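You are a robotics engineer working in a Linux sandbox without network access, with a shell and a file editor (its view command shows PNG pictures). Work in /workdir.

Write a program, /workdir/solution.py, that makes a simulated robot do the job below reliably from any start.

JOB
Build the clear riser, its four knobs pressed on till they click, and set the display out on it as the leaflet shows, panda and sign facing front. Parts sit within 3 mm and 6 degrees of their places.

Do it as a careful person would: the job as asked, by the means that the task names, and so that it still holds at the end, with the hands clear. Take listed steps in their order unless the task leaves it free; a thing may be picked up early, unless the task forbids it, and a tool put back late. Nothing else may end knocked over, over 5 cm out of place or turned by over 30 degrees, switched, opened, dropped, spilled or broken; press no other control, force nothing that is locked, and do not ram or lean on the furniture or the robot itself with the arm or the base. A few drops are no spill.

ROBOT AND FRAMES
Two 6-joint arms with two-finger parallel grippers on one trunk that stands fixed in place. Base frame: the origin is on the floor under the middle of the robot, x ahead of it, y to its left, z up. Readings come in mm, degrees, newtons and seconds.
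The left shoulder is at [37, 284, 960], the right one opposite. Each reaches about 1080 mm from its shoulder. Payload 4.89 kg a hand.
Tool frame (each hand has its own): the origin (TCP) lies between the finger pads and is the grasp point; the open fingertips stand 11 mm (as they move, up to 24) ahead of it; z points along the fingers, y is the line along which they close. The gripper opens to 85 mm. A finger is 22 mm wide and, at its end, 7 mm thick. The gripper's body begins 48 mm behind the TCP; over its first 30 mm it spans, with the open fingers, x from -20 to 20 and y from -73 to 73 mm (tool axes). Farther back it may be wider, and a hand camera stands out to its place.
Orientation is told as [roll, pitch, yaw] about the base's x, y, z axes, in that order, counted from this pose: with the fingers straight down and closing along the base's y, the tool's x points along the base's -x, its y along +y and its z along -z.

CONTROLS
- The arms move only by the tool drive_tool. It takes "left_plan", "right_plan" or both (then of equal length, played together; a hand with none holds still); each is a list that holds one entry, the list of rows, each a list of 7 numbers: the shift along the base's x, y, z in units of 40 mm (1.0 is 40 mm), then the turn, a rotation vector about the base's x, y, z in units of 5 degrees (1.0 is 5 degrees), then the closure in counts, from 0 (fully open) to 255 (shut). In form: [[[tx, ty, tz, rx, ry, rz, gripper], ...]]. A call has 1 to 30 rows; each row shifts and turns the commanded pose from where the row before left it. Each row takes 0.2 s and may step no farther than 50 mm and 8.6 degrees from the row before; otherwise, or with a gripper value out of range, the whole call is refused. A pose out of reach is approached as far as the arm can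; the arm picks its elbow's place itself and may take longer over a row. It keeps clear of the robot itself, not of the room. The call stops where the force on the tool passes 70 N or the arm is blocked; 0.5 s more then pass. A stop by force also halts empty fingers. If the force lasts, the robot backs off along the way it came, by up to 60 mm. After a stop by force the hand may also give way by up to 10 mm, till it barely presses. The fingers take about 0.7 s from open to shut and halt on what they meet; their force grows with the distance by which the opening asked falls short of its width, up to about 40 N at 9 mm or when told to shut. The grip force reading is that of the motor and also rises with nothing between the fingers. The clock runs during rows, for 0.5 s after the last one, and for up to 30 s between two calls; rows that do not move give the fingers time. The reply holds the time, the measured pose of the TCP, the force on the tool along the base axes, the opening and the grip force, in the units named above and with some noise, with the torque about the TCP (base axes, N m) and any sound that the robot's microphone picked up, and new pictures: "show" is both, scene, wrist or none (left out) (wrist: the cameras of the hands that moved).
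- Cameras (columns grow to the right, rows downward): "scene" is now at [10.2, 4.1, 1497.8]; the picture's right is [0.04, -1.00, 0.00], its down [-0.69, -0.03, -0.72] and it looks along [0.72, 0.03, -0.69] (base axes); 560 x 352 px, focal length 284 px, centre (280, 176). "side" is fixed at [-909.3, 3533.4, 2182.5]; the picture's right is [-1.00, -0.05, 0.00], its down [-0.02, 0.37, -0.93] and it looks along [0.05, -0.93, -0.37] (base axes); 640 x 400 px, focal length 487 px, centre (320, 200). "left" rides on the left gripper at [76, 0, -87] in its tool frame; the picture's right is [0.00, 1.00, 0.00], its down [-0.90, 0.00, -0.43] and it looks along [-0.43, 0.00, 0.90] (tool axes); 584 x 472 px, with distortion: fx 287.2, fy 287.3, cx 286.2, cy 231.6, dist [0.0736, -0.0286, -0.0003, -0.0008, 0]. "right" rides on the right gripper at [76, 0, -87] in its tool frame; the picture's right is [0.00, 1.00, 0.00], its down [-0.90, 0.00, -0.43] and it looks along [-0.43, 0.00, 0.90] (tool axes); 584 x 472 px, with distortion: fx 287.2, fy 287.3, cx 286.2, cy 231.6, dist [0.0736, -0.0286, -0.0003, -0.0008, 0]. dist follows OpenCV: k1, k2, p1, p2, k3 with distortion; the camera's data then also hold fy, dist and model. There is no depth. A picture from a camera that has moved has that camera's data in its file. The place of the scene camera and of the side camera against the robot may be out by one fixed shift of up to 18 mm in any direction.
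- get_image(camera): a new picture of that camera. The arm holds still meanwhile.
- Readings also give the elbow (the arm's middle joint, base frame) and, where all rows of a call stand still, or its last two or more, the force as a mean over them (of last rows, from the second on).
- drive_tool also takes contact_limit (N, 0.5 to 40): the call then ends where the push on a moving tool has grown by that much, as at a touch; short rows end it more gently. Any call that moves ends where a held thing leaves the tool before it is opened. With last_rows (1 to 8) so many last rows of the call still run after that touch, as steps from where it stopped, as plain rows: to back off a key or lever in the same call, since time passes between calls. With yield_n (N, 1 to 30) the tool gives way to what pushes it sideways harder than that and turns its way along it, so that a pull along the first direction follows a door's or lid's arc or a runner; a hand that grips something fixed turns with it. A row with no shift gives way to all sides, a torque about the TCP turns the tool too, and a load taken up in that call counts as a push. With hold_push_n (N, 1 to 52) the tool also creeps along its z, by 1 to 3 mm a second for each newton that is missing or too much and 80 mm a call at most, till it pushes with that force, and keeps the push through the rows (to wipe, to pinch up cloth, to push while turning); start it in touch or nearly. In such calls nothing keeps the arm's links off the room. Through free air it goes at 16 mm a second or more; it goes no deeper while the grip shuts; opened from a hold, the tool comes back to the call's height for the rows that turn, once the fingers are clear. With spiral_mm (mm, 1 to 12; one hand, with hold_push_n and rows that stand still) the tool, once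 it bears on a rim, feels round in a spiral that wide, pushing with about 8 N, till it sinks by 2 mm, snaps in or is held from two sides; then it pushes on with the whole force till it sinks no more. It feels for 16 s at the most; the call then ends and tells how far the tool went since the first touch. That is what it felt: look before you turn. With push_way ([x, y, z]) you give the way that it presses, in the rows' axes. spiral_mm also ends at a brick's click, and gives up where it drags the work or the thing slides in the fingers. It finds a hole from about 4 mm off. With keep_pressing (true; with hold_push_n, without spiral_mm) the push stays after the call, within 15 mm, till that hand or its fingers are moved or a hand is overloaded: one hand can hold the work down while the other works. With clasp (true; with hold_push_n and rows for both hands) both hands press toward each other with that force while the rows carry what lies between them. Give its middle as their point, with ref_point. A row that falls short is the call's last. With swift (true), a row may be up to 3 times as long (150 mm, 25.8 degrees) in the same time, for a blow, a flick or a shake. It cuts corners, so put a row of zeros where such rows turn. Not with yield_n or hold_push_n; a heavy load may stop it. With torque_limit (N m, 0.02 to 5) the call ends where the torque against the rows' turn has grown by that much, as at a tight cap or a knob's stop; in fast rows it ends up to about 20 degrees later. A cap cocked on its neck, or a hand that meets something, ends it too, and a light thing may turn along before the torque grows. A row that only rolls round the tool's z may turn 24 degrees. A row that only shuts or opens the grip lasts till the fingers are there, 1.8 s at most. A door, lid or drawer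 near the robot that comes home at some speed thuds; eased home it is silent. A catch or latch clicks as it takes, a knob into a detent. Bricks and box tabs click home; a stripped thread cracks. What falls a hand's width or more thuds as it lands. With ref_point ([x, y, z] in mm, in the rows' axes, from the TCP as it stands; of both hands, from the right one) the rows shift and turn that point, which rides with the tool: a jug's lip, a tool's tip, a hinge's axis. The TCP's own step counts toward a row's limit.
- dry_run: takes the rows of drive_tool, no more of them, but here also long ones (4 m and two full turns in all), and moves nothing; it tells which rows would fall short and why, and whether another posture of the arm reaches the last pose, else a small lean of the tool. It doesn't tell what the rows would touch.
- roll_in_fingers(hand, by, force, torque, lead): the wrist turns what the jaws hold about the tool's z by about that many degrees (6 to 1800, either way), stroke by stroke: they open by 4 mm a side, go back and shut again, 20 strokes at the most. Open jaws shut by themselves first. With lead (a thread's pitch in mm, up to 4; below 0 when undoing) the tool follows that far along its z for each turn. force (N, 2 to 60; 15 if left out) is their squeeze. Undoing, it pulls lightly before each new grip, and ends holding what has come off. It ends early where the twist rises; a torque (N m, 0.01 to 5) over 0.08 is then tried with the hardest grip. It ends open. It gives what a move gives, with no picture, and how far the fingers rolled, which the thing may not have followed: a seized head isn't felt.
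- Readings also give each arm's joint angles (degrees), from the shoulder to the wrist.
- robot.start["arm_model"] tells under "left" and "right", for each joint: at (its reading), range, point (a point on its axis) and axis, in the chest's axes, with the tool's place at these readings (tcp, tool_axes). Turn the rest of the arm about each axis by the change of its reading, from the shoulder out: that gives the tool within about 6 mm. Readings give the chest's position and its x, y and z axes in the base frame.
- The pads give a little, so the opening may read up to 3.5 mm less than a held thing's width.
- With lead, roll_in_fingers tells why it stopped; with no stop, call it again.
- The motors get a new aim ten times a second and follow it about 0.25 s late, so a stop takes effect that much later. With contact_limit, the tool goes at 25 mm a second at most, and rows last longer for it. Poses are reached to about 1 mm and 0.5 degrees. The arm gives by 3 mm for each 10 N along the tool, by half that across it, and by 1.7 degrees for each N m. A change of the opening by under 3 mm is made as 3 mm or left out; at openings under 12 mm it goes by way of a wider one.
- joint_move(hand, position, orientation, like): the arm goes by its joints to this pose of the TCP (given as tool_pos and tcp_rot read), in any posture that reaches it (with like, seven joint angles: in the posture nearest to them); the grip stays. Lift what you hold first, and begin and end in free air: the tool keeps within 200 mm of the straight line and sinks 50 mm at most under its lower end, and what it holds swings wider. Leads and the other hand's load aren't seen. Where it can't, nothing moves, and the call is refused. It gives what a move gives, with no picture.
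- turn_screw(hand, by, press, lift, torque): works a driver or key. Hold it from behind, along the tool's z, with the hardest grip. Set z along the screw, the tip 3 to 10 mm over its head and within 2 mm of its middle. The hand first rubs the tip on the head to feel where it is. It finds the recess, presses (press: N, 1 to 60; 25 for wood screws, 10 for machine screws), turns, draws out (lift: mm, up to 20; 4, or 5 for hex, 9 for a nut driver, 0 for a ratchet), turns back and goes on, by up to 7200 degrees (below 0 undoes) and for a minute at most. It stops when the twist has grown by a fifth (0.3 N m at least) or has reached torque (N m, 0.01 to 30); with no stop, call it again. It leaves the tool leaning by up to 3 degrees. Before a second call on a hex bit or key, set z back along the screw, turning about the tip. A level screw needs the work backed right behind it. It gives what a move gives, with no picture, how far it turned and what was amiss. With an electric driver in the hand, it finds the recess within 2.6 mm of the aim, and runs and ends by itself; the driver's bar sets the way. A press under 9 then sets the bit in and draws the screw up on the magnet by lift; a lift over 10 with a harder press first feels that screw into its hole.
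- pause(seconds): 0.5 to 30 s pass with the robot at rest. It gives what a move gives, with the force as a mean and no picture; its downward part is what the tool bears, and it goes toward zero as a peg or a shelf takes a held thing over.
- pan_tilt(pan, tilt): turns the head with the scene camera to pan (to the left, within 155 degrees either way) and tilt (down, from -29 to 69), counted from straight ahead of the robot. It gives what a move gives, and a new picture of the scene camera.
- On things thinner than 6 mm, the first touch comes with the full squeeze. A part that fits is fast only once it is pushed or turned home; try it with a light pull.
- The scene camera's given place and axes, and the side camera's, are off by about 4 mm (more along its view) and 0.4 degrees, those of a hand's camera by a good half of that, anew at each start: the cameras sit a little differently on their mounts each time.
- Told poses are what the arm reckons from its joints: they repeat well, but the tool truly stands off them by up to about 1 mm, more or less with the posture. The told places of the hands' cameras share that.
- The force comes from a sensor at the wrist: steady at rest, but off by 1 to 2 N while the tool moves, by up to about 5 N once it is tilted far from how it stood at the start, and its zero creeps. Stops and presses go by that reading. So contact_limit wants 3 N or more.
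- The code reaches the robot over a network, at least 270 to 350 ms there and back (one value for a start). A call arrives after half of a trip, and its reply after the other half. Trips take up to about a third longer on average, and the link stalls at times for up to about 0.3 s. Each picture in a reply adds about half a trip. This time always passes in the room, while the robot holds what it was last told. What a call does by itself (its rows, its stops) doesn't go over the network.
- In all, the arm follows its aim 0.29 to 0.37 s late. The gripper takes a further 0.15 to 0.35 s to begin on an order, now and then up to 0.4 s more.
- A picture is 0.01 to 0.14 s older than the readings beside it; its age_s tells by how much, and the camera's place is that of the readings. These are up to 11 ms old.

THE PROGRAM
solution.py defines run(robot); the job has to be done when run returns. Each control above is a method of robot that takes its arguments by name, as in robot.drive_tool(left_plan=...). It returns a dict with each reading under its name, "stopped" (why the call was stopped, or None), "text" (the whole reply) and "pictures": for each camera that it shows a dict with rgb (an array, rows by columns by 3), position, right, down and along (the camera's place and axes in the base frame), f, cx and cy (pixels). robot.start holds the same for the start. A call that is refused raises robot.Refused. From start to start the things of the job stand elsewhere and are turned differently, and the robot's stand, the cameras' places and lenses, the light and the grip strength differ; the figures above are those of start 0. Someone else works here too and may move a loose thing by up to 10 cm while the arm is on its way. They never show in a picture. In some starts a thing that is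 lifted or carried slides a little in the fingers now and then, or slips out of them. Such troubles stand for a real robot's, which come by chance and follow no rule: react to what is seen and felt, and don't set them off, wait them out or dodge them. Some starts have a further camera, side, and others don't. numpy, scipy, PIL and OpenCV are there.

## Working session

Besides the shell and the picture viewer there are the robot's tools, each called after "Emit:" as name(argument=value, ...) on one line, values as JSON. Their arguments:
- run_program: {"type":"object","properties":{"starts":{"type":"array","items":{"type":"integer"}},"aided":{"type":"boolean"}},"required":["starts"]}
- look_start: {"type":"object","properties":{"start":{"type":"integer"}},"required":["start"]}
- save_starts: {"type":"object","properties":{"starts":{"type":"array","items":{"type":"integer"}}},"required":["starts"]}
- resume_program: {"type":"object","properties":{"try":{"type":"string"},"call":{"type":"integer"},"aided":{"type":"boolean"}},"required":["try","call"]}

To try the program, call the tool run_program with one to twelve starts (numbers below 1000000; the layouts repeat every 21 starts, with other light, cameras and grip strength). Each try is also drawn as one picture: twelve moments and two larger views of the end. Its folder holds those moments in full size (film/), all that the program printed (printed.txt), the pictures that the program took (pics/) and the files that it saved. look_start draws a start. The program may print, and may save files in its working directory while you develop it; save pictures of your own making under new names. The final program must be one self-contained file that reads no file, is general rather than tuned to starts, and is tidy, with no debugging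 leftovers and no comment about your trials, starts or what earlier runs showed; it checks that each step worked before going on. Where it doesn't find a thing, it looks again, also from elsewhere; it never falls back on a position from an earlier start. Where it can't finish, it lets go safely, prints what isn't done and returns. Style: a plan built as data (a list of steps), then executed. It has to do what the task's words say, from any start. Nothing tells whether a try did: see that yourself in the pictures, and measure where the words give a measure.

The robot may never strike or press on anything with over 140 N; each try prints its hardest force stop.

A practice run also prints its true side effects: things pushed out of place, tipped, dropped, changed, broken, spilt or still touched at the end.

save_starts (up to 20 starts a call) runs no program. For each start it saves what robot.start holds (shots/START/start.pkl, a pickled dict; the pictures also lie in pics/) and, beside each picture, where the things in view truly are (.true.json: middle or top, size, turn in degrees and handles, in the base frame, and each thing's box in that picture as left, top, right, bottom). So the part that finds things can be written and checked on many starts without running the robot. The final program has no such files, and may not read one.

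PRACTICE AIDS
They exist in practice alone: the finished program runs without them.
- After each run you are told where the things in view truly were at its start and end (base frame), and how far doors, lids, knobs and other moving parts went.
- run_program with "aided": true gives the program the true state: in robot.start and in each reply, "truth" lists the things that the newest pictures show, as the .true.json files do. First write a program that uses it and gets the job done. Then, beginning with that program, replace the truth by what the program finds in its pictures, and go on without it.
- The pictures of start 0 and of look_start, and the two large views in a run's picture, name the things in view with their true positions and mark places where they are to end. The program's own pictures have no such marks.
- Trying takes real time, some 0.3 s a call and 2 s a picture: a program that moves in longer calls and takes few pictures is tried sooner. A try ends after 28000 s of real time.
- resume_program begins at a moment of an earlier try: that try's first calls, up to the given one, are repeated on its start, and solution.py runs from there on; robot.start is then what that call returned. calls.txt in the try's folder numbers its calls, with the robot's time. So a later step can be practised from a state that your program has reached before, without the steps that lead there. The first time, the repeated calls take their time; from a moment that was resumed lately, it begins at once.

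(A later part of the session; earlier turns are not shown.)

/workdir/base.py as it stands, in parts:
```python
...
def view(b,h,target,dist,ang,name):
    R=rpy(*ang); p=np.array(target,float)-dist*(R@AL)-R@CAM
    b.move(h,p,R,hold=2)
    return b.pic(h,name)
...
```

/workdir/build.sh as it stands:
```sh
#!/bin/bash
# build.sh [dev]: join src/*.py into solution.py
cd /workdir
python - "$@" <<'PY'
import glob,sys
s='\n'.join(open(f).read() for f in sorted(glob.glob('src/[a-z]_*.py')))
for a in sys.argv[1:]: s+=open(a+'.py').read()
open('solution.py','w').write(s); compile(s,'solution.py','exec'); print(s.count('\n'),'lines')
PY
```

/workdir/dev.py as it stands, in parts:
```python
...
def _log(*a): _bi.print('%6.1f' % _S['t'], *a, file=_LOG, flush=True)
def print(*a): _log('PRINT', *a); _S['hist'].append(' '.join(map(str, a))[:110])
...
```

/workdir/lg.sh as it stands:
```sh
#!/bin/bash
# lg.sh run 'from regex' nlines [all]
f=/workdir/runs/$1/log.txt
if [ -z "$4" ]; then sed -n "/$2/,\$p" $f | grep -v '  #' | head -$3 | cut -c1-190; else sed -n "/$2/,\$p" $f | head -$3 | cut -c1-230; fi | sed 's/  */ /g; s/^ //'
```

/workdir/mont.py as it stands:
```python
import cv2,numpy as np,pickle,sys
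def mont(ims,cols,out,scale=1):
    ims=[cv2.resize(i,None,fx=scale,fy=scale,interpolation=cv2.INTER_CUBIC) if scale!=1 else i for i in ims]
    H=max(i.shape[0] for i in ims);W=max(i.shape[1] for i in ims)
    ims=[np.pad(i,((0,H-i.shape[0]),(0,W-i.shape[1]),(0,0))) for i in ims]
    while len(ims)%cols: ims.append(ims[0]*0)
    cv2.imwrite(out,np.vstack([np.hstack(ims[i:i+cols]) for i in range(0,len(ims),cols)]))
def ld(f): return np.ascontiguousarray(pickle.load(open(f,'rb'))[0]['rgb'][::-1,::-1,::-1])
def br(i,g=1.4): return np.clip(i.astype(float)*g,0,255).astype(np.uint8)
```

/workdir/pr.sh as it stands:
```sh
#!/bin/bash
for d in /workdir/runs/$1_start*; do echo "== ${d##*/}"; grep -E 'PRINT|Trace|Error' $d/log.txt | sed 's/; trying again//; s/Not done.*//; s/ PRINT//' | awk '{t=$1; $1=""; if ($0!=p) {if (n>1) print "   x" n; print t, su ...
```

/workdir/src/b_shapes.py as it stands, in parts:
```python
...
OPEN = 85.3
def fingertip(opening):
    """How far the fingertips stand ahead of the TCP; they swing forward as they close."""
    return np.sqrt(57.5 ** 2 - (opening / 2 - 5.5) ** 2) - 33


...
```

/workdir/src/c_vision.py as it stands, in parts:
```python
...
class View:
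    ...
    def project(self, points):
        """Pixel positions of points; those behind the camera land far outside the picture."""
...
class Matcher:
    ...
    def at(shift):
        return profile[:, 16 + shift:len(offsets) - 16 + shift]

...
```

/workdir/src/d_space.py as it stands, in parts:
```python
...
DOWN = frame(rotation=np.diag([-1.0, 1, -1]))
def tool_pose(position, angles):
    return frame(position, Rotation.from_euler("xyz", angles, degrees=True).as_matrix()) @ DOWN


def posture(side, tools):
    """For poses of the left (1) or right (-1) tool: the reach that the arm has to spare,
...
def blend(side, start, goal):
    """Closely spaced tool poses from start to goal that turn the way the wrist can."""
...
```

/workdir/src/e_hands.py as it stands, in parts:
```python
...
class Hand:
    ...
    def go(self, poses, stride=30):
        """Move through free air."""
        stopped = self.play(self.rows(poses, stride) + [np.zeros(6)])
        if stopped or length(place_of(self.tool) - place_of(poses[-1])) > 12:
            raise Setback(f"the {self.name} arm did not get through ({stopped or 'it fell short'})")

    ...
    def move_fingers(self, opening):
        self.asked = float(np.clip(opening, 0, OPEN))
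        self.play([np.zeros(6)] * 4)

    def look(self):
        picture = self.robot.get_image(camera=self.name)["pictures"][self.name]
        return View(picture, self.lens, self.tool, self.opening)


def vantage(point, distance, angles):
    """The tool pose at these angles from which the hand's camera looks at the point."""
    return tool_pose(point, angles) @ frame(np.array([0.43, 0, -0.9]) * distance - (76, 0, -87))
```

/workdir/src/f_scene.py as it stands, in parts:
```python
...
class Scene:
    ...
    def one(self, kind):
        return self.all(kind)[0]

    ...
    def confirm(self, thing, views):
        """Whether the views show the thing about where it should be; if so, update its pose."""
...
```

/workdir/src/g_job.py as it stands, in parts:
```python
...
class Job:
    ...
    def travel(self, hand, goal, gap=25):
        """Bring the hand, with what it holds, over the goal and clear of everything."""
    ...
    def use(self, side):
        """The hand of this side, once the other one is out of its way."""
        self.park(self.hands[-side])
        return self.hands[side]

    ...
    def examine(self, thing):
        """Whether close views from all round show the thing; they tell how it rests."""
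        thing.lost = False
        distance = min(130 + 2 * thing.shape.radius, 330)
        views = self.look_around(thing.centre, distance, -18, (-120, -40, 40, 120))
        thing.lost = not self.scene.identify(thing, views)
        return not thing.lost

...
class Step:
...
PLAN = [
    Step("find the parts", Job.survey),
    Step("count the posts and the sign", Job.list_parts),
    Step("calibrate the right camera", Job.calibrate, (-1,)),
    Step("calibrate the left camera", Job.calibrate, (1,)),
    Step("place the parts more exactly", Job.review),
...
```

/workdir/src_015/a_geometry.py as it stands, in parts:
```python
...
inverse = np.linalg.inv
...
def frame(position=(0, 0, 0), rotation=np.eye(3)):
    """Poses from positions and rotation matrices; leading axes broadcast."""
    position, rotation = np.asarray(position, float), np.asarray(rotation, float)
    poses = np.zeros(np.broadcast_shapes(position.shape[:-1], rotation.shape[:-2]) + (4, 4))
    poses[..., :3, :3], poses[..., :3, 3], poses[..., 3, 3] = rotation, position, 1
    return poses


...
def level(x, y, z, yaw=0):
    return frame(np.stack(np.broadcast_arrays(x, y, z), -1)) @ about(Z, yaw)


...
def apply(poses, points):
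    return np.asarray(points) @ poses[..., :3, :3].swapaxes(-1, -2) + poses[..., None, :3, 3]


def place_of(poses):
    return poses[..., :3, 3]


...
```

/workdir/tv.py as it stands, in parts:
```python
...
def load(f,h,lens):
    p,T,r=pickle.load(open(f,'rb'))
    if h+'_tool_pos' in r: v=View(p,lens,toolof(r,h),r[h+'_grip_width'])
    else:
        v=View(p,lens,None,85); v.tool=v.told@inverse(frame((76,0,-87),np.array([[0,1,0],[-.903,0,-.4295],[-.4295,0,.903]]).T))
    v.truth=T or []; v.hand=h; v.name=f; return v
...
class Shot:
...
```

View /workdir/v/a.png

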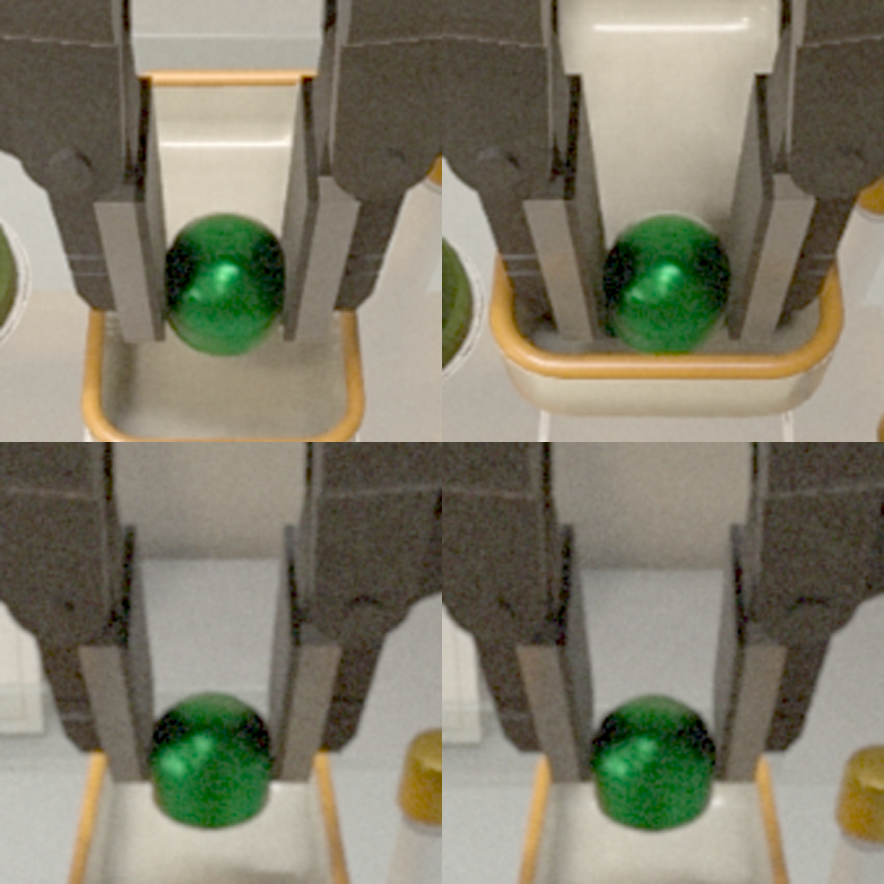

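```bash
cd /workdir && cat x4.py | cut -c1-260; grep -v '  #' runs/018_start0/log.txt | tail -32 | cut -c1-150
```

```text
def _both(job):
    for side in (1, -1):
        p = job.scene.one('plinth'); job.measure(p, job.use(side)); _log('MEASURED', side, place_of(p.pose), '%.2f' % yaw_of(p.pose))
PLAN[5:] = [Step('both', _both)]
 101.9   confirm knob True n 46 share 0.90 like 0.67 [901.2 290.9 740. ] 0.0 err [  53.2 -144.1   -0. ] yaw 0.0 tilt 0.0/0
 101.9   confirm knob True n 48 share 0.94 like 0.64 [839.6 281.1 740. ] 0.0 err [  -8.4 -153.9   -0. ] yaw 0.0 tilt 0.0/0
 101.9 STEP probe call 47
 118.7   look p023_examine_r 
 123.6   look p024_examine_r 
 128.4   look p025_examine_r 
 133.2   look p026_examine_r 
 133.2   identify dish True upright [ 652.9 -200.8  740. ] 82.4 err [-0.1  0.2  0. ] yaw 0.4 tilt 0.0/0 1.2s
 150.0 FLOOR 2.7195685472004243 2.7195685472004243
 154.4 STALL 0 5.5 w 42.9 tip 7.256470967180235 [-0.3  0.7 -0.6]
 161.3 STALL 0 7 w 43.7 tip 10.673531765584698 [-0.7  0.8  3.5]
 167.6 STALL 0 8.5 w 42.9 tip 12.55647096718019 [-0.9  1.7  4.5]
 174.6 STALL 0 10 w 45.2 tip 15.101548291413565 [ 0.   0.7 -1.4]
 181.3 STALL 0 12 w 42.1 tip 5.942547927130818 [-0.1  0.9 -0.1]
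 187.8 STALL 0 14 w 44.7 tip 16.524300822999976 [-0.3  0.7 -1.2]
 194.1 STALL 0 17 w 44.5 tip 19.593750355073325 [-0.1  0.6 -0.3]
 200.7 STALL 29 7 w 42.9 tip 11.05647096718019 [-0.3  0.8  3.3]
 208.0 STALL 29 10 w 44.7 tip 12.82430082299993 [0.  0.7 0.4]
 215.2 STALL 29 14 w 45.5 tip 15.348495918525714 [-0.1  0.8 -1.1]
 225.1   look p027_examine_r 
 230.0   look p028_examine_r 
 234.8   look p029_examine_r 
 239.7   look p030_examine_r 
 239.7   identify dish True upright [ 653.2 -202.2  740. ] 79.4 err [-0.8 -0.2  0. ] yaw -0.6 tilt 0.0/0 1.0s
 251.6 STALL long 6 w 85.5 tip 14.097174748653515 [-0.1  0.6 -0.8]
 257.6 STALL long 8.5 w 85.3 tip 18.112330888961537 [0.  0.3 3. ]
 265.1 STALL long 11 w 84.8 tip 21.001927479763935 [-0.1  0.6 -0.5]
 269.4   plan truffle upright [ 660.  -375.6  740. ] -> [ 660.  -375.6  740. ] R c0.6 w21 o36 | lean 0 roll 66 spare 328 | lean 0 roll 81 spare 328 1.
 276.8   look p031_take_r 
 276.8   confirm truffle True n 51 share 1.00 like 0.77 [ 659.3 -376.1  740. ] 0.0 err [-0.7 -0.1 -0.2] yaw -0.0 tilt 0.0/0
 336.2 PRINT The riser is built and the display is set out.
 336.2 END cpu 23 calls 140 pics 31
```

```bash
cd /workdir && cat > x6.py <<'E'

def _probe(job):
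    dish = job.scene.one('dish'); hand = job.use(-1); job.examine(dish); hand.asked = 21
    def tool(x, y, h, turn, w=21): return dish.pose @ level(x, y, h + fingertip(w), turn) @ DOWN
    turn = min((90, 270), key=lambda t: abs(posture(-1, tool(0, 0, 10, t))[1]))
    job.travel(hand, tool(0, 0, 10, turn)); hand.move_fingers(21)
    job.scene.confirm(dish, [hand.look()])
    for h in (30, 18, 16, 14.5, 13, 11.5, 10, 8.5):
        hand.go([tool(0, 0, h, turn)], 10); at = place_of(inverse(dish.pose) @ hand.tool); ws = []
        for w in (26, 31, 21):
            hand.move_fingers(w); ws.append(hand.opening)
            if w == 31: hand.look()
        _log('PLAY tip %.1f' % (at[2] - fingertip(21)), 'x %.1f' % at[0], ws)
    hand.go([tool(0, 0, 45, turn)], 10); job.scene.confirm(dish, [hand.look()])
    other = job.hands[1]; hand.go([tool_pose((720, -40, 1000), (0, 0, 90))]); other.asked = OPEN
    other.go([tool_pose((720, 330, 1060), (0, 0, 0))])
    for ang in ((0, -50, -90),):
        other.go(list(blend(1, other.tool, vantage(np.array([720, -40, 985.]), 230, ang))[4::4])); other.look(); _log('TOOL', hand.tool.round(2).tolist(), hand.opening)
PLAN[5:] = [Step('probe', _probe)]
E
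python - <<'E'
from tv import *
for ang in ((0,-50,-90),(0,50,90),(0,-50,90),(0,50,-90),(0,65,-90),(0,65,90)):
    T=vantage(np.array([720,-40,985.]),230,ang); cam=T@frame((76,0,-87)); print(ang,place_of(T),place_of(cam),T[:3,2],posture(1,T)[:2])
E
```

```text
(0, -50, -90) [ 720.    66.6 1044.6] [ 720.   182.1 1042.3] [ 0.  -0.8 -0.6] (np.float64(202.7449079062876), np.float64(-85.44522621707164))
(0, 50, 90) [ 720.    37.2 1079.7] [ 720.    55.  1193.8] [-0.  -0.8 -0.6] (np.float64(183.04505221535055), np.float64(98.4211597434449))
(0, -50, 90) [ 720.  -146.6 1044.6] [ 720.  -262.1 1042.3] [ 0.   0.8 -0.6] (np.float64(-144.38765343733314), np.float64(143.55064566521423))
(0, 50, -90) [ 720.  -117.2 1079.7] [ 720.  -135.  1193.8] [-0.   0.8 -0.6] (np.float64(-134.12482016762362), np.float64(-37.726849411266514))
(0, 65, -90) [ 720.  -139.1 1056.5] [ 720.  -185.8 1162.1] [-0.   0.9 -0.4] (np.float64(-178.11575531092342), np.float64(-25.019475934995008))
(0, 65, 90) [ 720.    59.1 1056.5] [ 720.   105.8 1162.1] [-0.  -0.9 -0.4] (np.float64(222.07515280577525), np.float64(91.55782413780743))
```

```bash
cd /workdir && ./build.sh dev x6 && tail -3 solution.py | cut -c1-80
```

```text
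1921 lines
    for ang in ((0, -50, -90),):
        other.go(list(blend(1, other.tool, vantage(np.array([720, -40, 985.]), 2
PLAN[5:] = [Step('probe', _probe)]
```

Emit:
run_program(starts=[0], aided=true)

```text
start 0: the program ran to its end; ended at 226 s after 105 calls; force stops 0; side effects: none; picture: runs/020_start0/film.png
truly, at the start (base frame, mm): riser plinth middle [903.0, 40.0, 756.0], turned -91.0 degrees; riser post middle [956.0, 454.0, 801.0], turned -89.0 degrees; riser post middle [956.0, 406.0, 801.0], turned -89.0 degrees; riser post middle [957.0, 358.0, 801.0], turned -89.0 degrees; riser post middle [958.0, 310.0, 801.0], turned -89.0 degrees; clear riser deck middle [688.0, 64.0, 755.0], turned 97.0 degrees; small cocoa tub middle [789.0, -239.0, 784.0], turned -104.0 degrees; small cocoa tub middle [968.0, -341.0, 784.0], turned 11.0 degrees; panda ornament middle [854.0, -469.0, 780.0], turned 110.0 degrees; oblong sweet dish middle [653.0, -201.0, 750.0], turned 82.0 degrees; foil truffle middle [660.0, -376.0, 750.0], turned 139.0 degrees; foil truffle middle [856.0, -224.0, 750.0], turned 96.0 degrees; foil truffle middle [882.0, -393.0, 750.0], turned -79.0 degrees; roast sample tin middle [784.0, 308.0, 771.0], turned -175.0 degrees; roast sample tin middle [787.0, 554.0, 771.0], turned 82.0 degrees; roast sample tin middle [705.0, 303.0, 771.0], turned 136.0 degrees
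truly, at the end (base frame, mm): riser plinth middle [903.0, 40.0, 756.0], turned -91.0 degrees; riser post middle [956.0, 454.0, 801.0], turned -89.0 degrees; riser post middle [956.0, 406.0, 801.0], turned -89.0 degrees; riser post middle [957.0, 358.0, 801.0], turned -89.0 degrees; riser post middle [958.0, 310.0, 801.0], turned -89.0 degrees; clear riser deck middle [688.0, 64.0, 755.0], turned 97.0 degrees; small cocoa tub middle [789.0, -239.0, 784.0], turned -104.0 degrees; small cocoa tub middle [968.0, -341.0, 784.0], turned 11.0 degrees; panda ornament middle [854.0, -469.0, 780.0], turned 110.0 degrees; oblong sweet dish middle [653.0, -202.0, 750.0], turned 82.0 degrees; foil truffle middle [660.0, -376.0, 750.0], turned 139.0 degrees; foil truffle middle [856.0, -224.0, 750.0], turned 96.0 degrees; foil truffle middle [882.0, -393.0, 750.0], turned -79.0 degrees; roast sample tin middle [784.0, 308.0, 771.0], turned -175.0 degrees; roast sample tin middle [787.0, 554.0, 771.0], turned 82.0 degrees; roast sample tin middle [705.0, 303.0, 771.0], turned 136.0 degrees
0 setbacks; ['The riser is built and the display is set out.']
```

```bash
cd /workdir && grep -E 'PLAY|confirm dish' runs/020_start0/log.txt | tail -11| cut -c1-150; python - <<'E'
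from tv import *
import re
f=sorted(glob.glob('runs/020_start0/p*.pkl'))[-1]; s=Shot(f); v=s.view
l=[l for l in open('runs/020_start0/log.txt') if 'TOOL' in l][0]; T=np.array(eval(l[l.index('[['):l.index(']]')+2])); w=float(l.split()[-1]); print(w,fingertip(w))
# rectify on the plane of the tool at x=-11 and x=-7 (the side facing the camera)
ims=[]
for x in (-11,-7):
    y,z=np.meshgrid(np.arange(-45,45,.2),np.arange(-35,35,.2)); P=apply(T,np.c_[np.full(y.size,x),y.ravel(),z.ravel()]); uv=v.project(P).reshape(*y.shape,2).astype(np.float32)
    im=cv2.remap(v.picture['rgb'][...,::-1].copy(),uv[...,0],uv[...,1],cv2.INTER_CUBIC); im=(255*(im/255.)**.5).astype(np.uint8).copy()
    for zz in range(-30,35,10): cv2.line(im,(0,(zz+35)*5),(449,(zz+35)*5),(0,255,255),1); cv2.putText(im,str(zz),(2,(zz+35)*5-2),0,.4,(0,255,255))
    for yy in range(-40,45,10): cv2.line(im,((yy+45)*5,0),((yy+45)*5,349),(0,255,0),1)
    ims.append(im)
cv2.imwrite('v/a.png',np.hstack(ims))
E
```

```text
 101.4   confirm dish True n 120 share 0.72 like 0.96 [ 652.1 -200.2  740. ] 82.9 err [-0.9  0.8  0. ] yaw 0.9 tilt 0.0/0
 142.6   confirm dish True n 94 share 0.92 like 0.97 [ 653.1 -201.   740. ] 82.7 err [0.1 0.  0. ] yaw 0.7 tilt 0.0/0
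 152.5 PLAY tip 29.6 x 0.1 [26.5, 31.7, 20.3]
 161.4 PLAY tip 17.8 x 0.2 [26.5, 31.7, 20.3]
 169.5 PLAY tip 16.3 x -0.7 [25.5, 31.7, 20.3]
 178.1 PLAY tip 14.1 x 0.5 [25.5, 31.7, 20.3]
 186.4 PLAY tip 13.2 x -0.6 [25.5, 30.7, 20.8]
 194.9 PLAY tip 11.5 x 0.1 [25.2, 31.2, 21.3]
 203.4 PLAY tip 9.2 x 0.3 [26.0, 31.2, 21.3]
 212.0 PLAY tip 8.7 x -0.7 [26.0, 31.2, 21.3]
 214.0   confirm dish True n 97 share 0.95 like 0.94 [ 653.3 -201.8  740. ] 83.0 err [0.3 0.2 0. ] yaw 1.0 tilt 0.0/0
21.3 24.268905175496414
```

View /workdir/v/a.png

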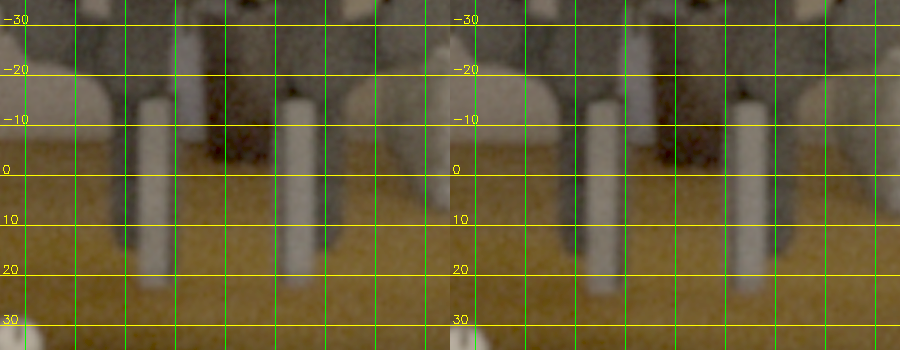

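```bash
cd /workdir && python - <<'E'
from tv import *
fs=sorted(glob.glob('runs/020_start0/p*probe_r.pkl'))[1:9]; ims=[]
for f in fs:
    s=Shot(f); im=s.view.picture['rgb'][::-1,::-1,::-1]; im=(255*(im/255.)**.45).astype(np.uint8)
    ims.append(cv2.resize(im[90:240,220:380],None,fx=1.6,fy=1.6,interpolation=cv2.INTER_CUBIC))
cv2.imwrite('v/a.png',np.vstack([np.hstack(ims[:4]),np.hstack(ims[4:])]))
E
```

```text
(no output)
```

View /workdir/v/a.png

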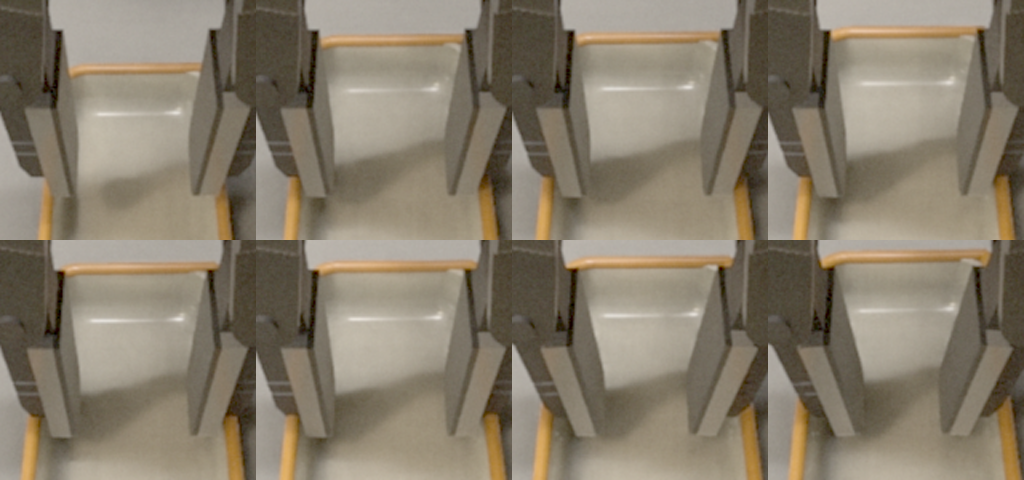

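```bash
cd /workdir && grep -h 'refine deck' runs/01[3-7]_start*/log.txt | cut -c8-170 | sed 's/  */ /g'; ./lg.sh 017_start1 'STEP lay the deck' 34 all | grep -v 'confirm plinth\|look p.*measure' | cut -c1-170
```

```text
 refine deck n 235 share 0.92 change [-0.1 0.9 -3.8] [ 0.8 -0.3 0.2] err [-0.5 -0.5 -0.2] yaw 0.3 tilt 0.9/1
 refine deck n 271 share 0.99 change [-0.3 0.5 -0.3] [-0.3 -0.5 -0.3] err [-0.8 0.6 -0.3] yaw -0.2 tilt 0.4/0
 refine deck n 156 share 0.66 change [ 0.4 -0. 0.8] [-0.1 -0.7 -0.3] err [-0.5 -0. 1.2] yaw -0.7 tilt 0.5/0
 refine deck n 230 share 0.91 change [-0.2 0.7 -0.2] [ 0.2 -0.3 0.2] err [-0.5 0.1 -0.2] yaw -0.1 tilt 0.5/0
 refine deck n 202 share 0.79 change [0.8 1.2 1.5] [ 0.4 -0.5 -0.1] err [ 0.8 -0.3 1.7] yaw -0.2 tilt 0.9/1
 refine deck n 276 share 1.00 change [ 0.5 -1.2 -0.4] [-0.1 -0.1 0.8] err [ 0.6 -0.2 0. ] yaw 1.3 tilt 0.3/0
 refine deck n 164 share 0.69 change [0.3 0.4 1. ] [ 0. -0.6 -0.9] err [-0.7 0.6 1. ] yaw -0.8 tilt 0.8/1
 refine deck n 271 share 1.00 change [-0.3 0.3 -0.2] [ 0.1 -0.4 -0.4] err [-0.2 0.5 -0.3] yaw -0.2 tilt 0.6/1
 refine deck n 65 share 0.27 change [-1. 0. -4.4] [-1.6 18.4 0. ] err [3.1 0.2 5.6] yaw 0.3 tilt 18.5/1
 refine deck n 187 share 0.77 change [ 0.4 0.1 -0.1] [-0.1 -0.9 0.1] err [ 0.5 -0.6 0.2] yaw 0.3 tilt 1.0/1
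 refine deck n 268 share 0.97 change [-0.2 0. -1.3] [ 0.5 -0.4 -0.1] err [-0.4 0.5 -0.4] yaw 0.1 tilt 0.6/0
 refine deck n 265 share 0.93 change [-0.2 0.6 -0.6] [-0.4 -0.3 -0.1] err [-0. 0.4 -0.2] yaw 0.4 tilt 0.7/1
 refine deck n 229 share 0.91 change [-0.5 0.2 -0.2] [ 0.2 -0.5 -0. ] err [-1.1 0. -0.5] yaw -0.1 tilt 0.9/1
 refine deck n 216 share 0.79 change [1.3 0.9 0.3] [ 0.5 -0.4 -0.5] err [0.9 0.7 1.2] yaw -1.0 tilt 0.8/1
526.1 STEP lay the deck on the posts call 207
526.1 plan deck upright [619. 25.4 740. ] -> [838.1 39.9 845. ] L c3.1 w4 o19 | lean 15 roll -72 spare 231 | lean 15 roll -77 spare 22 0.4s
530.3 #208 l 10 d [ 25.4 125.4 57.6] g 128 -> [768.8, 150.3, 912.6] F [-0.3, -0.6, -0.5] w 42.5 0.2 
533.6 #210 l 9 d [ 0.5 -220.4 -0.7] g 128 -> [769.0, -70.7, 911.4] F [-0.7, -0.5, -0.6] w 42.5 0.2 
539.4 #212 l 16 d [-94.5 98. -54.5] g 198 -> [674.1, 27.6, 856.8] F [0.2, -1.0, -0.7] w 19.7 0.1 
539.4 look p063_take_l 
539.4 confirm deck True n 310 share 0.94 like 1.00 [618.5 25.4 740. ] -89.9 err [-0.5 -0.6 0. ] yaw 0.1 tilt 0.0/0
541.4 #214 l 2 d [-0.1 -0.3 0. ] g 198 -> [674.2, 27.5, 856.9] F [0.4, -0.9, -0.6] w 19.7 0.0 
545.8 #215 l 18 d [ -0.2 -0.2 -84.3] g 198 {'contact_limit': 6} -> [674.4, 26.6, 772.4] F [-0.1, -0.5, -0.3] w 19.7 0.0 
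548.1 #216 l 4 d [0. 0. 0.] g 255 -> [674.4, 26.5, 772.4] F [0.3, -0.6, -0.2] w 4.1 36.7 
553.1 #217 l 20 d [218.8 14.6 135.3] g 255 -> [893.8, 41.8, 907.2] F [0.1, -0.3, -1.5] w 4.1 36.6 
553.1 look p064_set_down_l held err [-0.7 -0.2 10.8] yaw 0.0 tilt 0.1/1
553.1 refine deck n 65 share 0.27 change [-1. 0. -4.4] [-1.6 18.4 0. ] err [3.1 0.2 5.6] yaw 0.3 tilt 18.5/1
555.4 #219 l 4 d [-14.2 -2. 0. ] g 255 -> [878.9, 39.6, 909.7] F [-1.1, -1.5, 2.8] w 5.5 38.4 
558.1 #220 l 9 d [ 0.7 0.2 -13.9] g 255 {'contact_limit': 4} -> [879.8, 39.5, 897.3] F [0.1, -1.1, 4.1] w 6.7 39.1 
560.4 #221 l 4 d [0. 0. 0.] g 214 -> [879.5, 39.6, 897.2] F [-0.5, -1.3, -0.4] w 13.9 0.2 
562.3 #222 l 4 d [ 0. 0. 30.4] g 214 -> [879.6, 39.5, 923.8] F [-0.6, -1.2, -0.8] w 13.9 0.0 
562.3 look p065_check_l 
565.5 #224 l 7 d [ 0. 0. 110.] g 214 -> [880.1, 39.7, 1034.5] F [-0.3, -1.6, -0.2] w 13.9 0.1 
565.5 look p066_check_l 
565.5 PRINT lay the deck on the posts: the plinth is not where it was; trying again
570.8 #226 l 12 d [-139.9 74.2 -118.2] g 0 -> [740.8, 113.0, 915.7] F [-0.1, -0.9, -0.1] w 85.2 0.0 
570.8 look p067_search_l 
576.0 #228 l 18 d [ -0.6 -146.5 0.6] g 0 -> [740.5, -33.3, 916.5] F [-0.7, -0.3, -0.4] w 85.2 0.0 
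576.0 look p068_search_l 
576.0 STEP set knob 1 on its post call 229
576.0 plan knob upright [920.5 270.1 740. ] -> [875.9 203.2 851.4] L c0.7 w20 o35 | lean 5 roll 1 spare 30 | lean 5 roll -9 spare 43 0.6s
581.8 #230 l 12 d [180.5 303.4 -1.7] g 151 -> [921.2, 269.9, 914.5] F [0.5, 0.1, -0.2] w 35.3 0.1 
```

```bash
cd /workdir && ./pr.sh 017 | sed -n '/start21/,/start4/p;/start16/,/start18/p' | cut -c1-130; grep -n 'slipped' runs/017_start21/log.txt | head; awk '/STEP set knob 3/,0' runs/017_start21/log.txt | grep -v 'look p.*\(overview\|lookouts\|examine\)' | grep -v '  #.* g 0 ' | cut -c1-190 | sed 's/  */ /g' | head -60
```

```text
== 017_start16
1087.7  lay truffle 2 in the dish: the truffle has moved
1106.8  lay truffle 2 in the dish: the truffle is not where it was
1205.4  lay truffle 2 in the dish: the dish is not where it was
1909.3  Stopped: the dish is nowhere to be seen.
== 017_start18
== 017_start21
641.0  set knob 3 on its post: the fingers did not close on the knob as they should
727.1  set knob 4 on its post: the knob slipped out of the fingers
1122.9  Stopped: the knob is nowhere to be seen.
== 017_start4
421: 727.1 PRINT set knob 4 on its post: the knob slipped out of the fingers; trying again
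 621.5 STEP set knob 3 on its post call 246
 621.5 plan knob upright [858.7 337.7 740. ] -> [792.7 212.6 851.4] L c0.5 w20 o35 | lean 0 roll -4 spare 124 | lean 0 roll -9 spare 148 0.6s
 627.0 #247 l 15 d [ 2.2 454.6 -52.4] g 151 -> [858.5, 338.6, 867.6] F [0.8, -0.5, -0.4] w 34.9 0.0 
 627.0 look p064_take_l 
 627.0 confirm knob True n 32 share 0.86 like 0.76 [858.9 337.5 740. ] 0.0 err [ -11.1 123.5 -112. ] yaw 0.0 tilt 0.0/0
 629.2 #249 l 2 d [ 0.4 -1.1 0. ] g 151 -> [858.5, 337.0, 867.8] F [0.6, 0.2, -0.4] w 34.9 0.1 
 634.6 #250 l 22 d [ 0.4 0.5 -101.5] g 151 {'contact_limit': 6} -> [859.0, 337.2, 767.1] F [0.7, 0.1, -0.1] w 34.9 0.0 
 636.8 #251 l 4 d [0. 0. 0.] g 204 -> [859.0, 337.2, 767.2] F [0.8, 0.2, -0.6] w 16.6 0.0 
 639.0 #252 l 4 d [0. 0. 0.] g 151 -> [859.0, 337.2, 767.2] F [0.7, 0.1, -0.3] w 34.9 0.0 
 641.0 #253 l 4 d [ 0. 0. 39.1] g 151 -> [858.9, 337.3, 806.1] F [0.6, 0.0, -0.9] w 34.9 0.1 
 641.0 PRINT set knob 3 on its post: the fingers did not close on the knob as they should; trying again
 643.6 #254 l 7 d [ 0. 0. 103.9] g 151 -> [859.0, 337.3, 910.1] F [0.1, 0.3, -0.1] w 34.9 0.0 
 655.9 discover knob True lying 0 like 0.79 [911. 271.9 749.9] 143.6 err [ 35.7 50.7 -111.1] yaw -0.0 tilt 90.0/0 0.6s
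 678.8 identify knob True upright [908.2 265.5 740. ] 0.0 err [ 38.2 51.5 -112. ] yaw 0.0 tilt 0.0/0 2.5s
 678.8 plan knob upright [908.2 265.5 740. ] -> [792.7 212.6 851.4] L c3.3 w20 o35 | lean 25 roll 68 spare 48 | lean 25 roll 56 spare 113 0.5s
 686.6 #269 l 12 d [ 18.1 8.5 -97.7] g 151 -> [908.7, 267.7, 810.6] F [2.3, -0.1, 0.3] w 34.6 0.0 
 686.6 look p072_take_l 
 686.6 confirm knob True n 39 share 0.87 like 0.74 [908.4 265.3 740. ] 0.0 err [ 38.4 51.3 -112. ] yaw 0.0 tilt 0.0/0
 688.7 #271 l 2 d [0.6 0.7 0. ] g 151 -> [909.5, 267.9, 810.7] F [1.9, -0.4, 0.1] w 34.6 0.1 
 691.7 #272 l 10 d [ -0.2 0.5 -42. ] g 151 {'contact_limit': 6} -> [909.6, 268.9, 768.0] F [2.0, -0.3, -0.1] w 34.6 0.1 
 694.1 #273 l 4 d [0. 0. 0.] g 204 -> [909.7, 268.9, 768.2] F [1.8, -0.1, -0.4] w 19.5 19.0 
 698.8 #274 l 18 d [-115.1 -53. 136.3] g 204 -> [793.9, 216.5, 904.6] F [2.2, 0.2, -0.3] w 19.5 18.5 
 698.8 look p073_set_down_l held err [ 0.1 -0.8 -0.6] yaw -0.0 tilt 0.3/0
 698.8 confirm plinth True n 569 share 0.69 like 0.47 [796.1 49.5 740. ] -89.8 err [-1. -0.5 0. ] yaw 0.2 tilt 0.0/0
 701.0 #276 l 2 d [ 1.1 -0.7 0. ] g 204 -> [795.1, 215.6, 904.4] F [1.7, 0.1, -0.1] w 19.5 19.0 
 705.1 #277 l 15 d [ -0.1 0.2 -26.8] g 204 {'contact_limit': 4} -> [795.0, 216.2, 879.5] F [1.4, 0.3, 3.4] w 19.5 19.0 
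 707.3 #278 l 4 d [0. 0. 0.] g 176 -> [795.1, 215.9, 877.8] F [1.4, 0.8, 0.5] w 25.9 0.0 
 709.2 #279 l 4 d [ 0. 0. 43.1] g 176 -> [795.0, 215.9, 921.4] F [1.7, 0.1, -0.5] w 25.9 0.1 
 709.2 look p074_check_l 
 709.2 confirm plinth True n 619 share 0.72 like 0.49 [796. 50. 740.] -89.8 err [-1.1 -0. 0. ] yaw 0.2 tilt 0.0/0
 709.2 confirm knob True n 31 share 1.00 like 0.80 [792.7 213.2 851.4] -14.8 err [-77.3 -0.8 -0.6] yaw 0.0 tilt 0.0/0
 709.2 STEP set knob 4 on its post call 280
 709.2 plan knob upright [846.5 434.9 740. ] -> [ 794. -113. 851.4] L c1.0 w20 o35 | lean 5 roll 4 spare 162 | lean 5 roll -2 spare 27 0.5s
 715.3 #281 l 16 d [ 51. 218.9 -113.5] g 151 -> [845.8, 434.9, 807.8] F [0.2, -0.2, 0.2] w 35.2 0.1 
 715.3 look p075_take_l 
 715.3 confirm knob True n 51 share 0.96 like 0.85 [846.5 434.8 740. ] 0.0 err [ -24.5 547.8 -112. ] yaw -0.0 tilt 0.0/0
 717.4 #283 l 2 d [ 0.2 -0.3 0. ] g 151 -> [845.5, 433.9, 807.7] F [0.3, 0.8, 0.8] w 35.2 0.0 
 720.4 #284 l 10 d [ 0.5 0.7 -40.5] g 151 {'contact_limit': 6} -> [846.5, 435.3, 766.8] F [1.1, 0.5, 0.4] w 35.2 0.1 
 722.8 #285 l 4 d [0. 0. 0.] g 204 -> [846.5, 435.3, 766.9] F [1.0, 1.2, 0.7] w 19.5 18.5 
 727.1 #286 l 30 d [ -37.8 -396.1 126. ] g 204 -> [828.9, 250.4, 911.4] F [0.6, 1.3, -0.6] w 17.3 0.0 heard: thud | stopped in row 17: the held thing left the tool; the commanded pose is
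 727.1 PRINT set knob 4 on its post: the knob slipped out of the fingers; trying again
 738.7 discover knob False upright like 0.85 [828.8 250.5 884.5] -14.9 err [-41.2 37.5 32.4] yaw 0.0 tilt 0.2/0 0.3s
 757.3 #300 r 7 d [90.6 70.2 20.4] g 222 -> [720.8, -449.1, 1079.5] F [-0.5, -0.5, 0.5] w 10.9 0.0 
 761.0 #302 r 10 d [109.2 249.1 0.5] g 222 -> [829.7, -200.5, 1080.5] F [-0.8, -0.3, 0.3] w 10.9 0.1 
 764.5 #304 r 9 d [-209.7 120.5 -0.5] g 222 -> [620.2, -80.4, 1079.8] F [-0.4, -0.6, 0.1] w 10.9 0.0 
 764.5 discover knob False upright like 0.85 [828.8 250.5 884.5] -14.9 no truth 0.9s
 780.8 discover knob False upright like 0.00 [828.8 250.5 884.5] -14.9 no truth 0.3s
 799.2 discover knob False upright like 0.00 [828.8 250.5 884.5] -14.9 no truth 0.4s
 817.7 discover knob True lying 0 like 0.77 [ 826.3 -541.7 749.9] -41.7 err [ -37.8 -748.1 -111.1] yaw 0.0 tilt 90.0/0 0.4s
 842.6 identify knob False lying 0 [ 826.3 -541.7 749.9] -41.7 no truth 0.6s
 842.6 discover knob True upside down like 0.58 [ 745.5 -545.1 758. ] 180.0 no truth 0.2s
 868.5 identify knob False upside down [ 745.5 -545.1 758. ] 180.0 no truth 0.4s
 868.5 discover knob True upside down like 0.58 [ 713.8 -544.7 758. ] 180.0 no truth 0.2s
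 893.9 identify knob False upside down [ 713.8 -544.7 758. ] 180.0 no truth 0.5s
 913.4 discover knob True upside down like 0.54 [ 689.1 -545.3 758. ] 180.0 err [-180.9 -758.3 -112. ] yaw 0.0 tilt 180.0/0 0.3s
 938.3 identify knob False upside down [ 689.1 -545.3 758. ] 180.0 no truth 0.4s
 938.3 discover knob True upright like 0.42 [ 678.9 -546.1 740. ] 0.0 no truth 0.2s
 963.7 identify knob False upright [ 678.9 -546.1 740. ] 0.0 no truth 0.4s
 963.7 discover knob False upright like 0.39 [ 678.9 -546.1 740. ] 0.0 no truth 0.2s
 984.3 discover knob False upright like 0.39 [ 678.9 -546.1 740. ] 0.0 err [-191.1 -759.1 -112. ] yaw 0.0 tilt 0.0/0 0.3s
```

```bash
cd /workdir && ls runs/017_start21 | grep -v '^p[0-9]'; for d in runs/01[3-7]_start*; do echo -n "${d##*/}: "; awk '/ plan /{k=$3; if ($3=="red"||$3=="green"||$3=="blue"||$3=="yellow"||$3=="orange") k=$4} /held err/{n++; s=$0; sub(/.*held err \[ */,"",s); split(s,a,/[] ]+/); if (a[3]>2.2) printf "%d:%s %.0f, ", n,k,a[3]} /slipped/{n++; printf "%d:%s OUT, ",n,k} END{print " of",n}' $d/log.txt; done
```

```text
calls.txt
end.pkl
film
film.png
log.txt
pics
printed.txt
solution.py
013_start0: 8:deck 4,  of 15
013_start3: 6:tin OUT, 13:knob 25,  of 18
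013_start5: 9:knob OUT,  of 28
013_start7:  of 
014_start0: 1:knob OUT, 2:truffle OUT, 3:knob OUT, 4:truffle OUT, 5:knob OUT, 6:truffle OUT, 7:knob OUT,  of 7
014_start6: 1:knob OUT, 2:truffle OUT, 3:truffle OUT, 4:knob OUT, 5:truffle OUT, 6:knob OUT, 7:truffle OUT, 8:knob OUT,  of 8
014_start7: 1:knob OUT, 2:truffle OUT, 3:knob OUT, 4:truffle OUT, 5:knob OUT, 6:truffle OUT, 7:knob OUT,  of 7
015_start0:  of 22
015_start1: 5:sign OUT, 6:sign 36, 9:tin 20,  of 40
015_start13: 12:knob 24, 13:knob 201, 14:knob 200, 15:knob 200, 16:knob 56, 17:knob 56, 18:knob 55, 19:knob 56, 20:knob 56, 21:knob 55,  of 21
015_start16:  of 7
015_start2: 12:knob 25,  of 22
015_start3: 12:knob 25, 13:tub OUT,  of 13
016_start1:  of 
016_start13:  of 
016_start2:  of 
016_start3:  of 
017_start1: 4:post 18, 6:tin OUT, 10:deck 11, 11:knob OUT, 12:knob OUT,  of 12
017_start14: 7:tin 19,  of 17
017_start16: 11:knob 25,  of 113
017_start18: 1:post 56, 7:tin OUT,  of 7
017_start2: 11:knob 38, 12:knob 25,  of 17
017_start21: 4:post 9, 5:sign 5, 13:knob OUT,  of 13
017_start4: 5:sign OUT,  of 5
017_start9:  of 14
```

```bash
cd /workdir && grep -h -B1 'slipped' runs/01[357]_start*/log.txt | grep '#' | cut -c8-200 | sed 's/  */ /g; s/the commanded.*//'; ls runs/017_start21/film; python - <<'E'
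from tv import *
for f in sorted(glob.glob('runs/017_start21/p0[789]*.pkl')+glob.glob('runs/017_start21/p10*.pkl')):
    d=pickle.load(open(f,'rb')); k=[(o['centre'],o.get('tilt')) for o in d['truth'] if 'knob' in o['name'] and (o['centre'][2]<855 or o.get('tilt'))]
    if k and int(f.split('/p')[1][:3])>75: print(f[-20:],k)
E
```

```text
 #146 l 13 d [ 40.8 -112.4 58.5] g 164 -> [711.2, 174.4, 838.1] F [0.5, 0.5, 0.4] w 30.9 0.1 stopped in row 6: the held thing left the tool; 
 #223 r 30 d [ 67. -319.8 146.6] g 204 -> [792.5, 201.0, 855.6] F [0.5, -0.2, 0.6] w 16.8 0.0 stopped in row 6: the held thing left the tool; 
 #138 r 22 d [ 49.2 235.7 64. ] g 255 -> [697.6, -287.6, 849.7] F [-0.3, -0.5, -0.6] w 0.0 31.9 stopped in row 6: the held thing left the tool; 
 #306 r 30 d [-216.5 240.9 172.9] g 101 -> [1018.1, -118.2, 912.6] F [0.7, 0.4, -0.2] w 52.0 0.0 heard: thud | stopped in row 13: the held thing left the tool; 
 #153 l 30 d [ -3.8 -366.1 59.5] g 182 -> [744.0, 358.9, 874.5] F [0.1, -0.7, -0.4] w 24.5 0.1 stopped in row 15: the held thing left the tool; 
 #296 l 30 d [ 43. -329.6 151. ] g 204 -> [809.8, 277.9, 858.5] F [-0.9, -2.2, -0.4] w 16.8 0.1 stopped in row 6: the held thing left the tool; 
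 #600 l 30 d [ 47.8 -329.1 151. ] g 204 -> [803.4, 277.0, 854.0] F [-0.5, -1.9, -1.0] w 16.8 0.0 stopped in row 5: the held thing left the tool; 
 #547 l 5 d [-1.3 0.7 38.8] g 108 -> [759.7, 330.1, 798.9] F [0.5, 0.6, -0.6] w 49.2 0.0 stopped in row 5: the held thing left the tool; 
 #286 l 30 d [ -37.8 -396.1 126. ] g 204 -> [828.9, 250.4, 911.4] F [0.6, 1.3, -0.6] w 17.3 0.0 heard: thud | stopped in row 17: the held thing left the tool; 
 #158 r 21 d [ 84.4 201.7 64. ] g 255 -> [705.3, -96.8, 847.2] F [-0.3, 0.3, 0.1] w 0.0 23.5 stopped in row 12: the held thing left the tool; 
00_0s.png
01_46s.png
02_80s.png
03_129s.png
04_192s.png
05_280s.png
06_351s.png
07_496s.png
08_687s.png
09_902s.png
10_1001s.png
11_1123s.png
```

View /workdir/runs/017_start21/film/11_1123s.png

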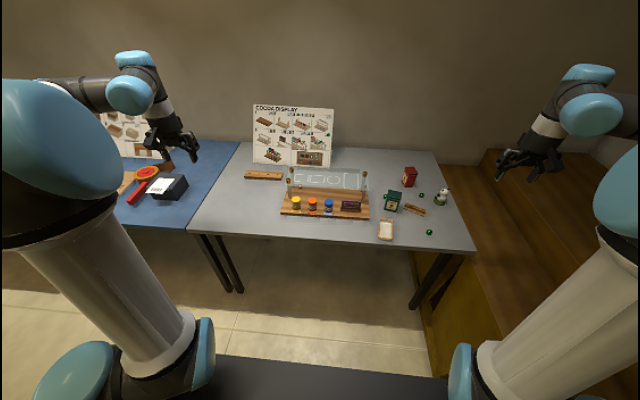

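```bash
cd /workdir && cat runs/017_start21/printed.txt; ./lg.sh 017_start18 'STEP set the blue' 75 | grep -v '^[0-9.]* look' | cut -c1-170
```

```text
2 setbacks; ['Stopped: the knob is nowhere to be seen. Not done: set knob 4 on its post; press knob 1 till it clicks; press ']
660.5 STEP set the blue tin in its socket call 253
660.5 plan blue tin upside down [899.8 308.2 801.5] -> [770. 360.7 757.5] L c12.5 w37 o52 | lean 45 roll -1 spare 226 | lean 47 roll 65 spare 239 0.8s
678.5 confirm blue tin False n 7 share 0.04 like 0.00 [899.8 308.2 801.5] 180.0 err [28.8 20.2 12.8] yaw -0.0 tilt 180.0/89
681.7 confirm blue tin False n 0 share 0.00 like 0.00 [899.8 308.2 801.5] 180.0 err [28.8 20.2 12.8] yaw -0.0 tilt 180.0/89
681.7 PRINT set the blue tin in its socket: the blue tin is not where it was; trying again
694.8 discover blue tin True lying 0 like 0.61 [844.1 269. 757.5] -45.4 err [-2.2 -0.7 0. ] yaw -0.0 tilt 89.0/89 0.6s
717.6 identify blue tin True lying 0 [894.5 306.4 757.5] 134.5 err [-1.2 0.1 0. ] yaw -0.0 tilt 89.0/89 0.9s
717.6 plan blue tin lying 0 [894.5 306.4 757.5] -> [770. 360.7 757.5] L c2.4 w62 o77 | lean 0 roll -53 spare 105 | lean 0 roll -3 spare 211 0.5s
745.1 confirm blue tin True n 108 share 0.61 like 0.57 [894.1 306.5 757.5] 134.6 err [-1.6 0.2 0. ] yaw -0.0 tilt 89.0/89
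788.5 identify blue tin True lying 0 [771.3 360.4 757.5] -171.3 err [-1.3 0.6 0. ] yaw -0.0 tilt 89.0/89 0.7s
788.5 plan blue tin lying 0 [771.3 360.4 757.5] -> [770. 360.7 757.5] L c0.3 w62 o77 | lean 0 roll -3 spare 211 | lean 0 roll -4 spare 213 0.4s
813.7 confirm blue tin True n 134 share 0.53 like 0.55 [771.3 360.5 757.5] -171.8 err [-1.6 0.8 0. ] yaw 0.0 tilt 89.0/89
853.0 identify blue tin True lying 0 [780.8 360.4 757.5] -171.1 err [-0.8 0.7 0. ] yaw -0.0 tilt 89.0/89 0.7s
853.0 plan blue tin lying 0 [780.8 360.4 757.5] -> [770. 360.7 757.5] L c0.3 w62 o77 | lean 0 roll -3 spare 201 | lean 0 roll -4 spare 213 0.4s
877.1 confirm blue tin True n 116 share 0.46 like 0.55 [780.8 360.3 757.5] -171.7 err [-1.1 0.5 0. ] yaw 0.0 tilt 89.0/89
916.8 identify blue tin True lying 0 [756.4 361.4 757.5] -172.1 err [-0.7 0.6 0. ] yaw -0.0 tilt 89.0/89 0.7s
916.8 plan blue tin lying 0 [756.4 361.4 757.5] -> [760. 360.7 757.5] L c0.3 w62 o77 | lean 0 roll -4 spare 226 | lean 0 roll -4 spare 223 0.4s
940.5 confirm blue tin True n 118 share 0.47 like 0.57 [755.8 361.4 757.5] -172.6 err [-1.6 0.6 0. ] yaw 0.0 tilt 89.0/89
980.6 identify blue tin True lying 0 [760.8 360.6 757.5] -171.8 err [-1.2 0.9 0. ] yaw 0.0 tilt 89.0/89 0.7s
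980.6 plan blue tin lying 0 [760.8 360.6 757.5] -> [760. 360.7 757.5] L c0.3 w62 o77 | lean 0 roll -4 spare 222 | lean 0 roll -4 spare 223 0.4s
1005.6 confirm blue tin True n 123 share 0.49 like 0.59 [760.2 360.7 757.5] -172.2 err [-1.9 1. 0. ] yaw 0.0 tilt 89.0/89
1045.2 identify blue tin True lying 0 [759.2 360.5 757.5] -171.3 err [-0.4 0.7 0. ] yaw 0.0 tilt 89.0/89 0.7s
1045.2 plan blue tin lying 0 [759.2 360.5 757.5] -> [760. 360.7 757.5] L c0.3 w62 o77 | lean 0 roll -3 spare 223 | lean 0 roll -4 spare 223 0.5s
1070.0 confirm blue tin True n 110 share 0.44 like 0.60 [758.9 360.5 757.5] -171.7 err [-1. 0.8 0. ] yaw 0.0 tilt 89.0/89
1109.3 identify blue tin True lying 0 [760.9 361. 757.5] -171.5 err [-0.9 0.3 0. ] yaw 0.0 tilt 89.0/89 0.8s
1109.3 plan blue tin lying 0 [760.9 361. 757.5] -> [760. 360.7 757.5] L c0.3 w62 o77 | lean 0 roll -3 spare 222 | lean 0 roll -4 spare 223 0.4s
1133.4 confirm blue tin True n 120 share 0.48 like 0.65 [760.4 359.4 757.5] -172.1 err [-1.7 -1.4 0. ] yaw 0.0 tilt 89.0/89
1172.7 identify blue tin True lying 0 [761.6 360.6 757.5] -171.5 err [-1.2 0.8 0. ] yaw 0.0 tilt 89.0/89 0.7s
1172.7 plan blue tin lying 0 [761.6 360.6 757.5] -> [760. 360.7 757.5] L c0.3 w62 o77 | lean 0 roll -3 spare 221 | lean 0 roll -4 spare 223 0.4s
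1198.2 confirm blue tin True n 123 share 0.49 like 0.58 [761.4 360.8 757.5] -172.0 err [-1.7 1. 0. ] yaw 0.0 tilt 89.0/89
```

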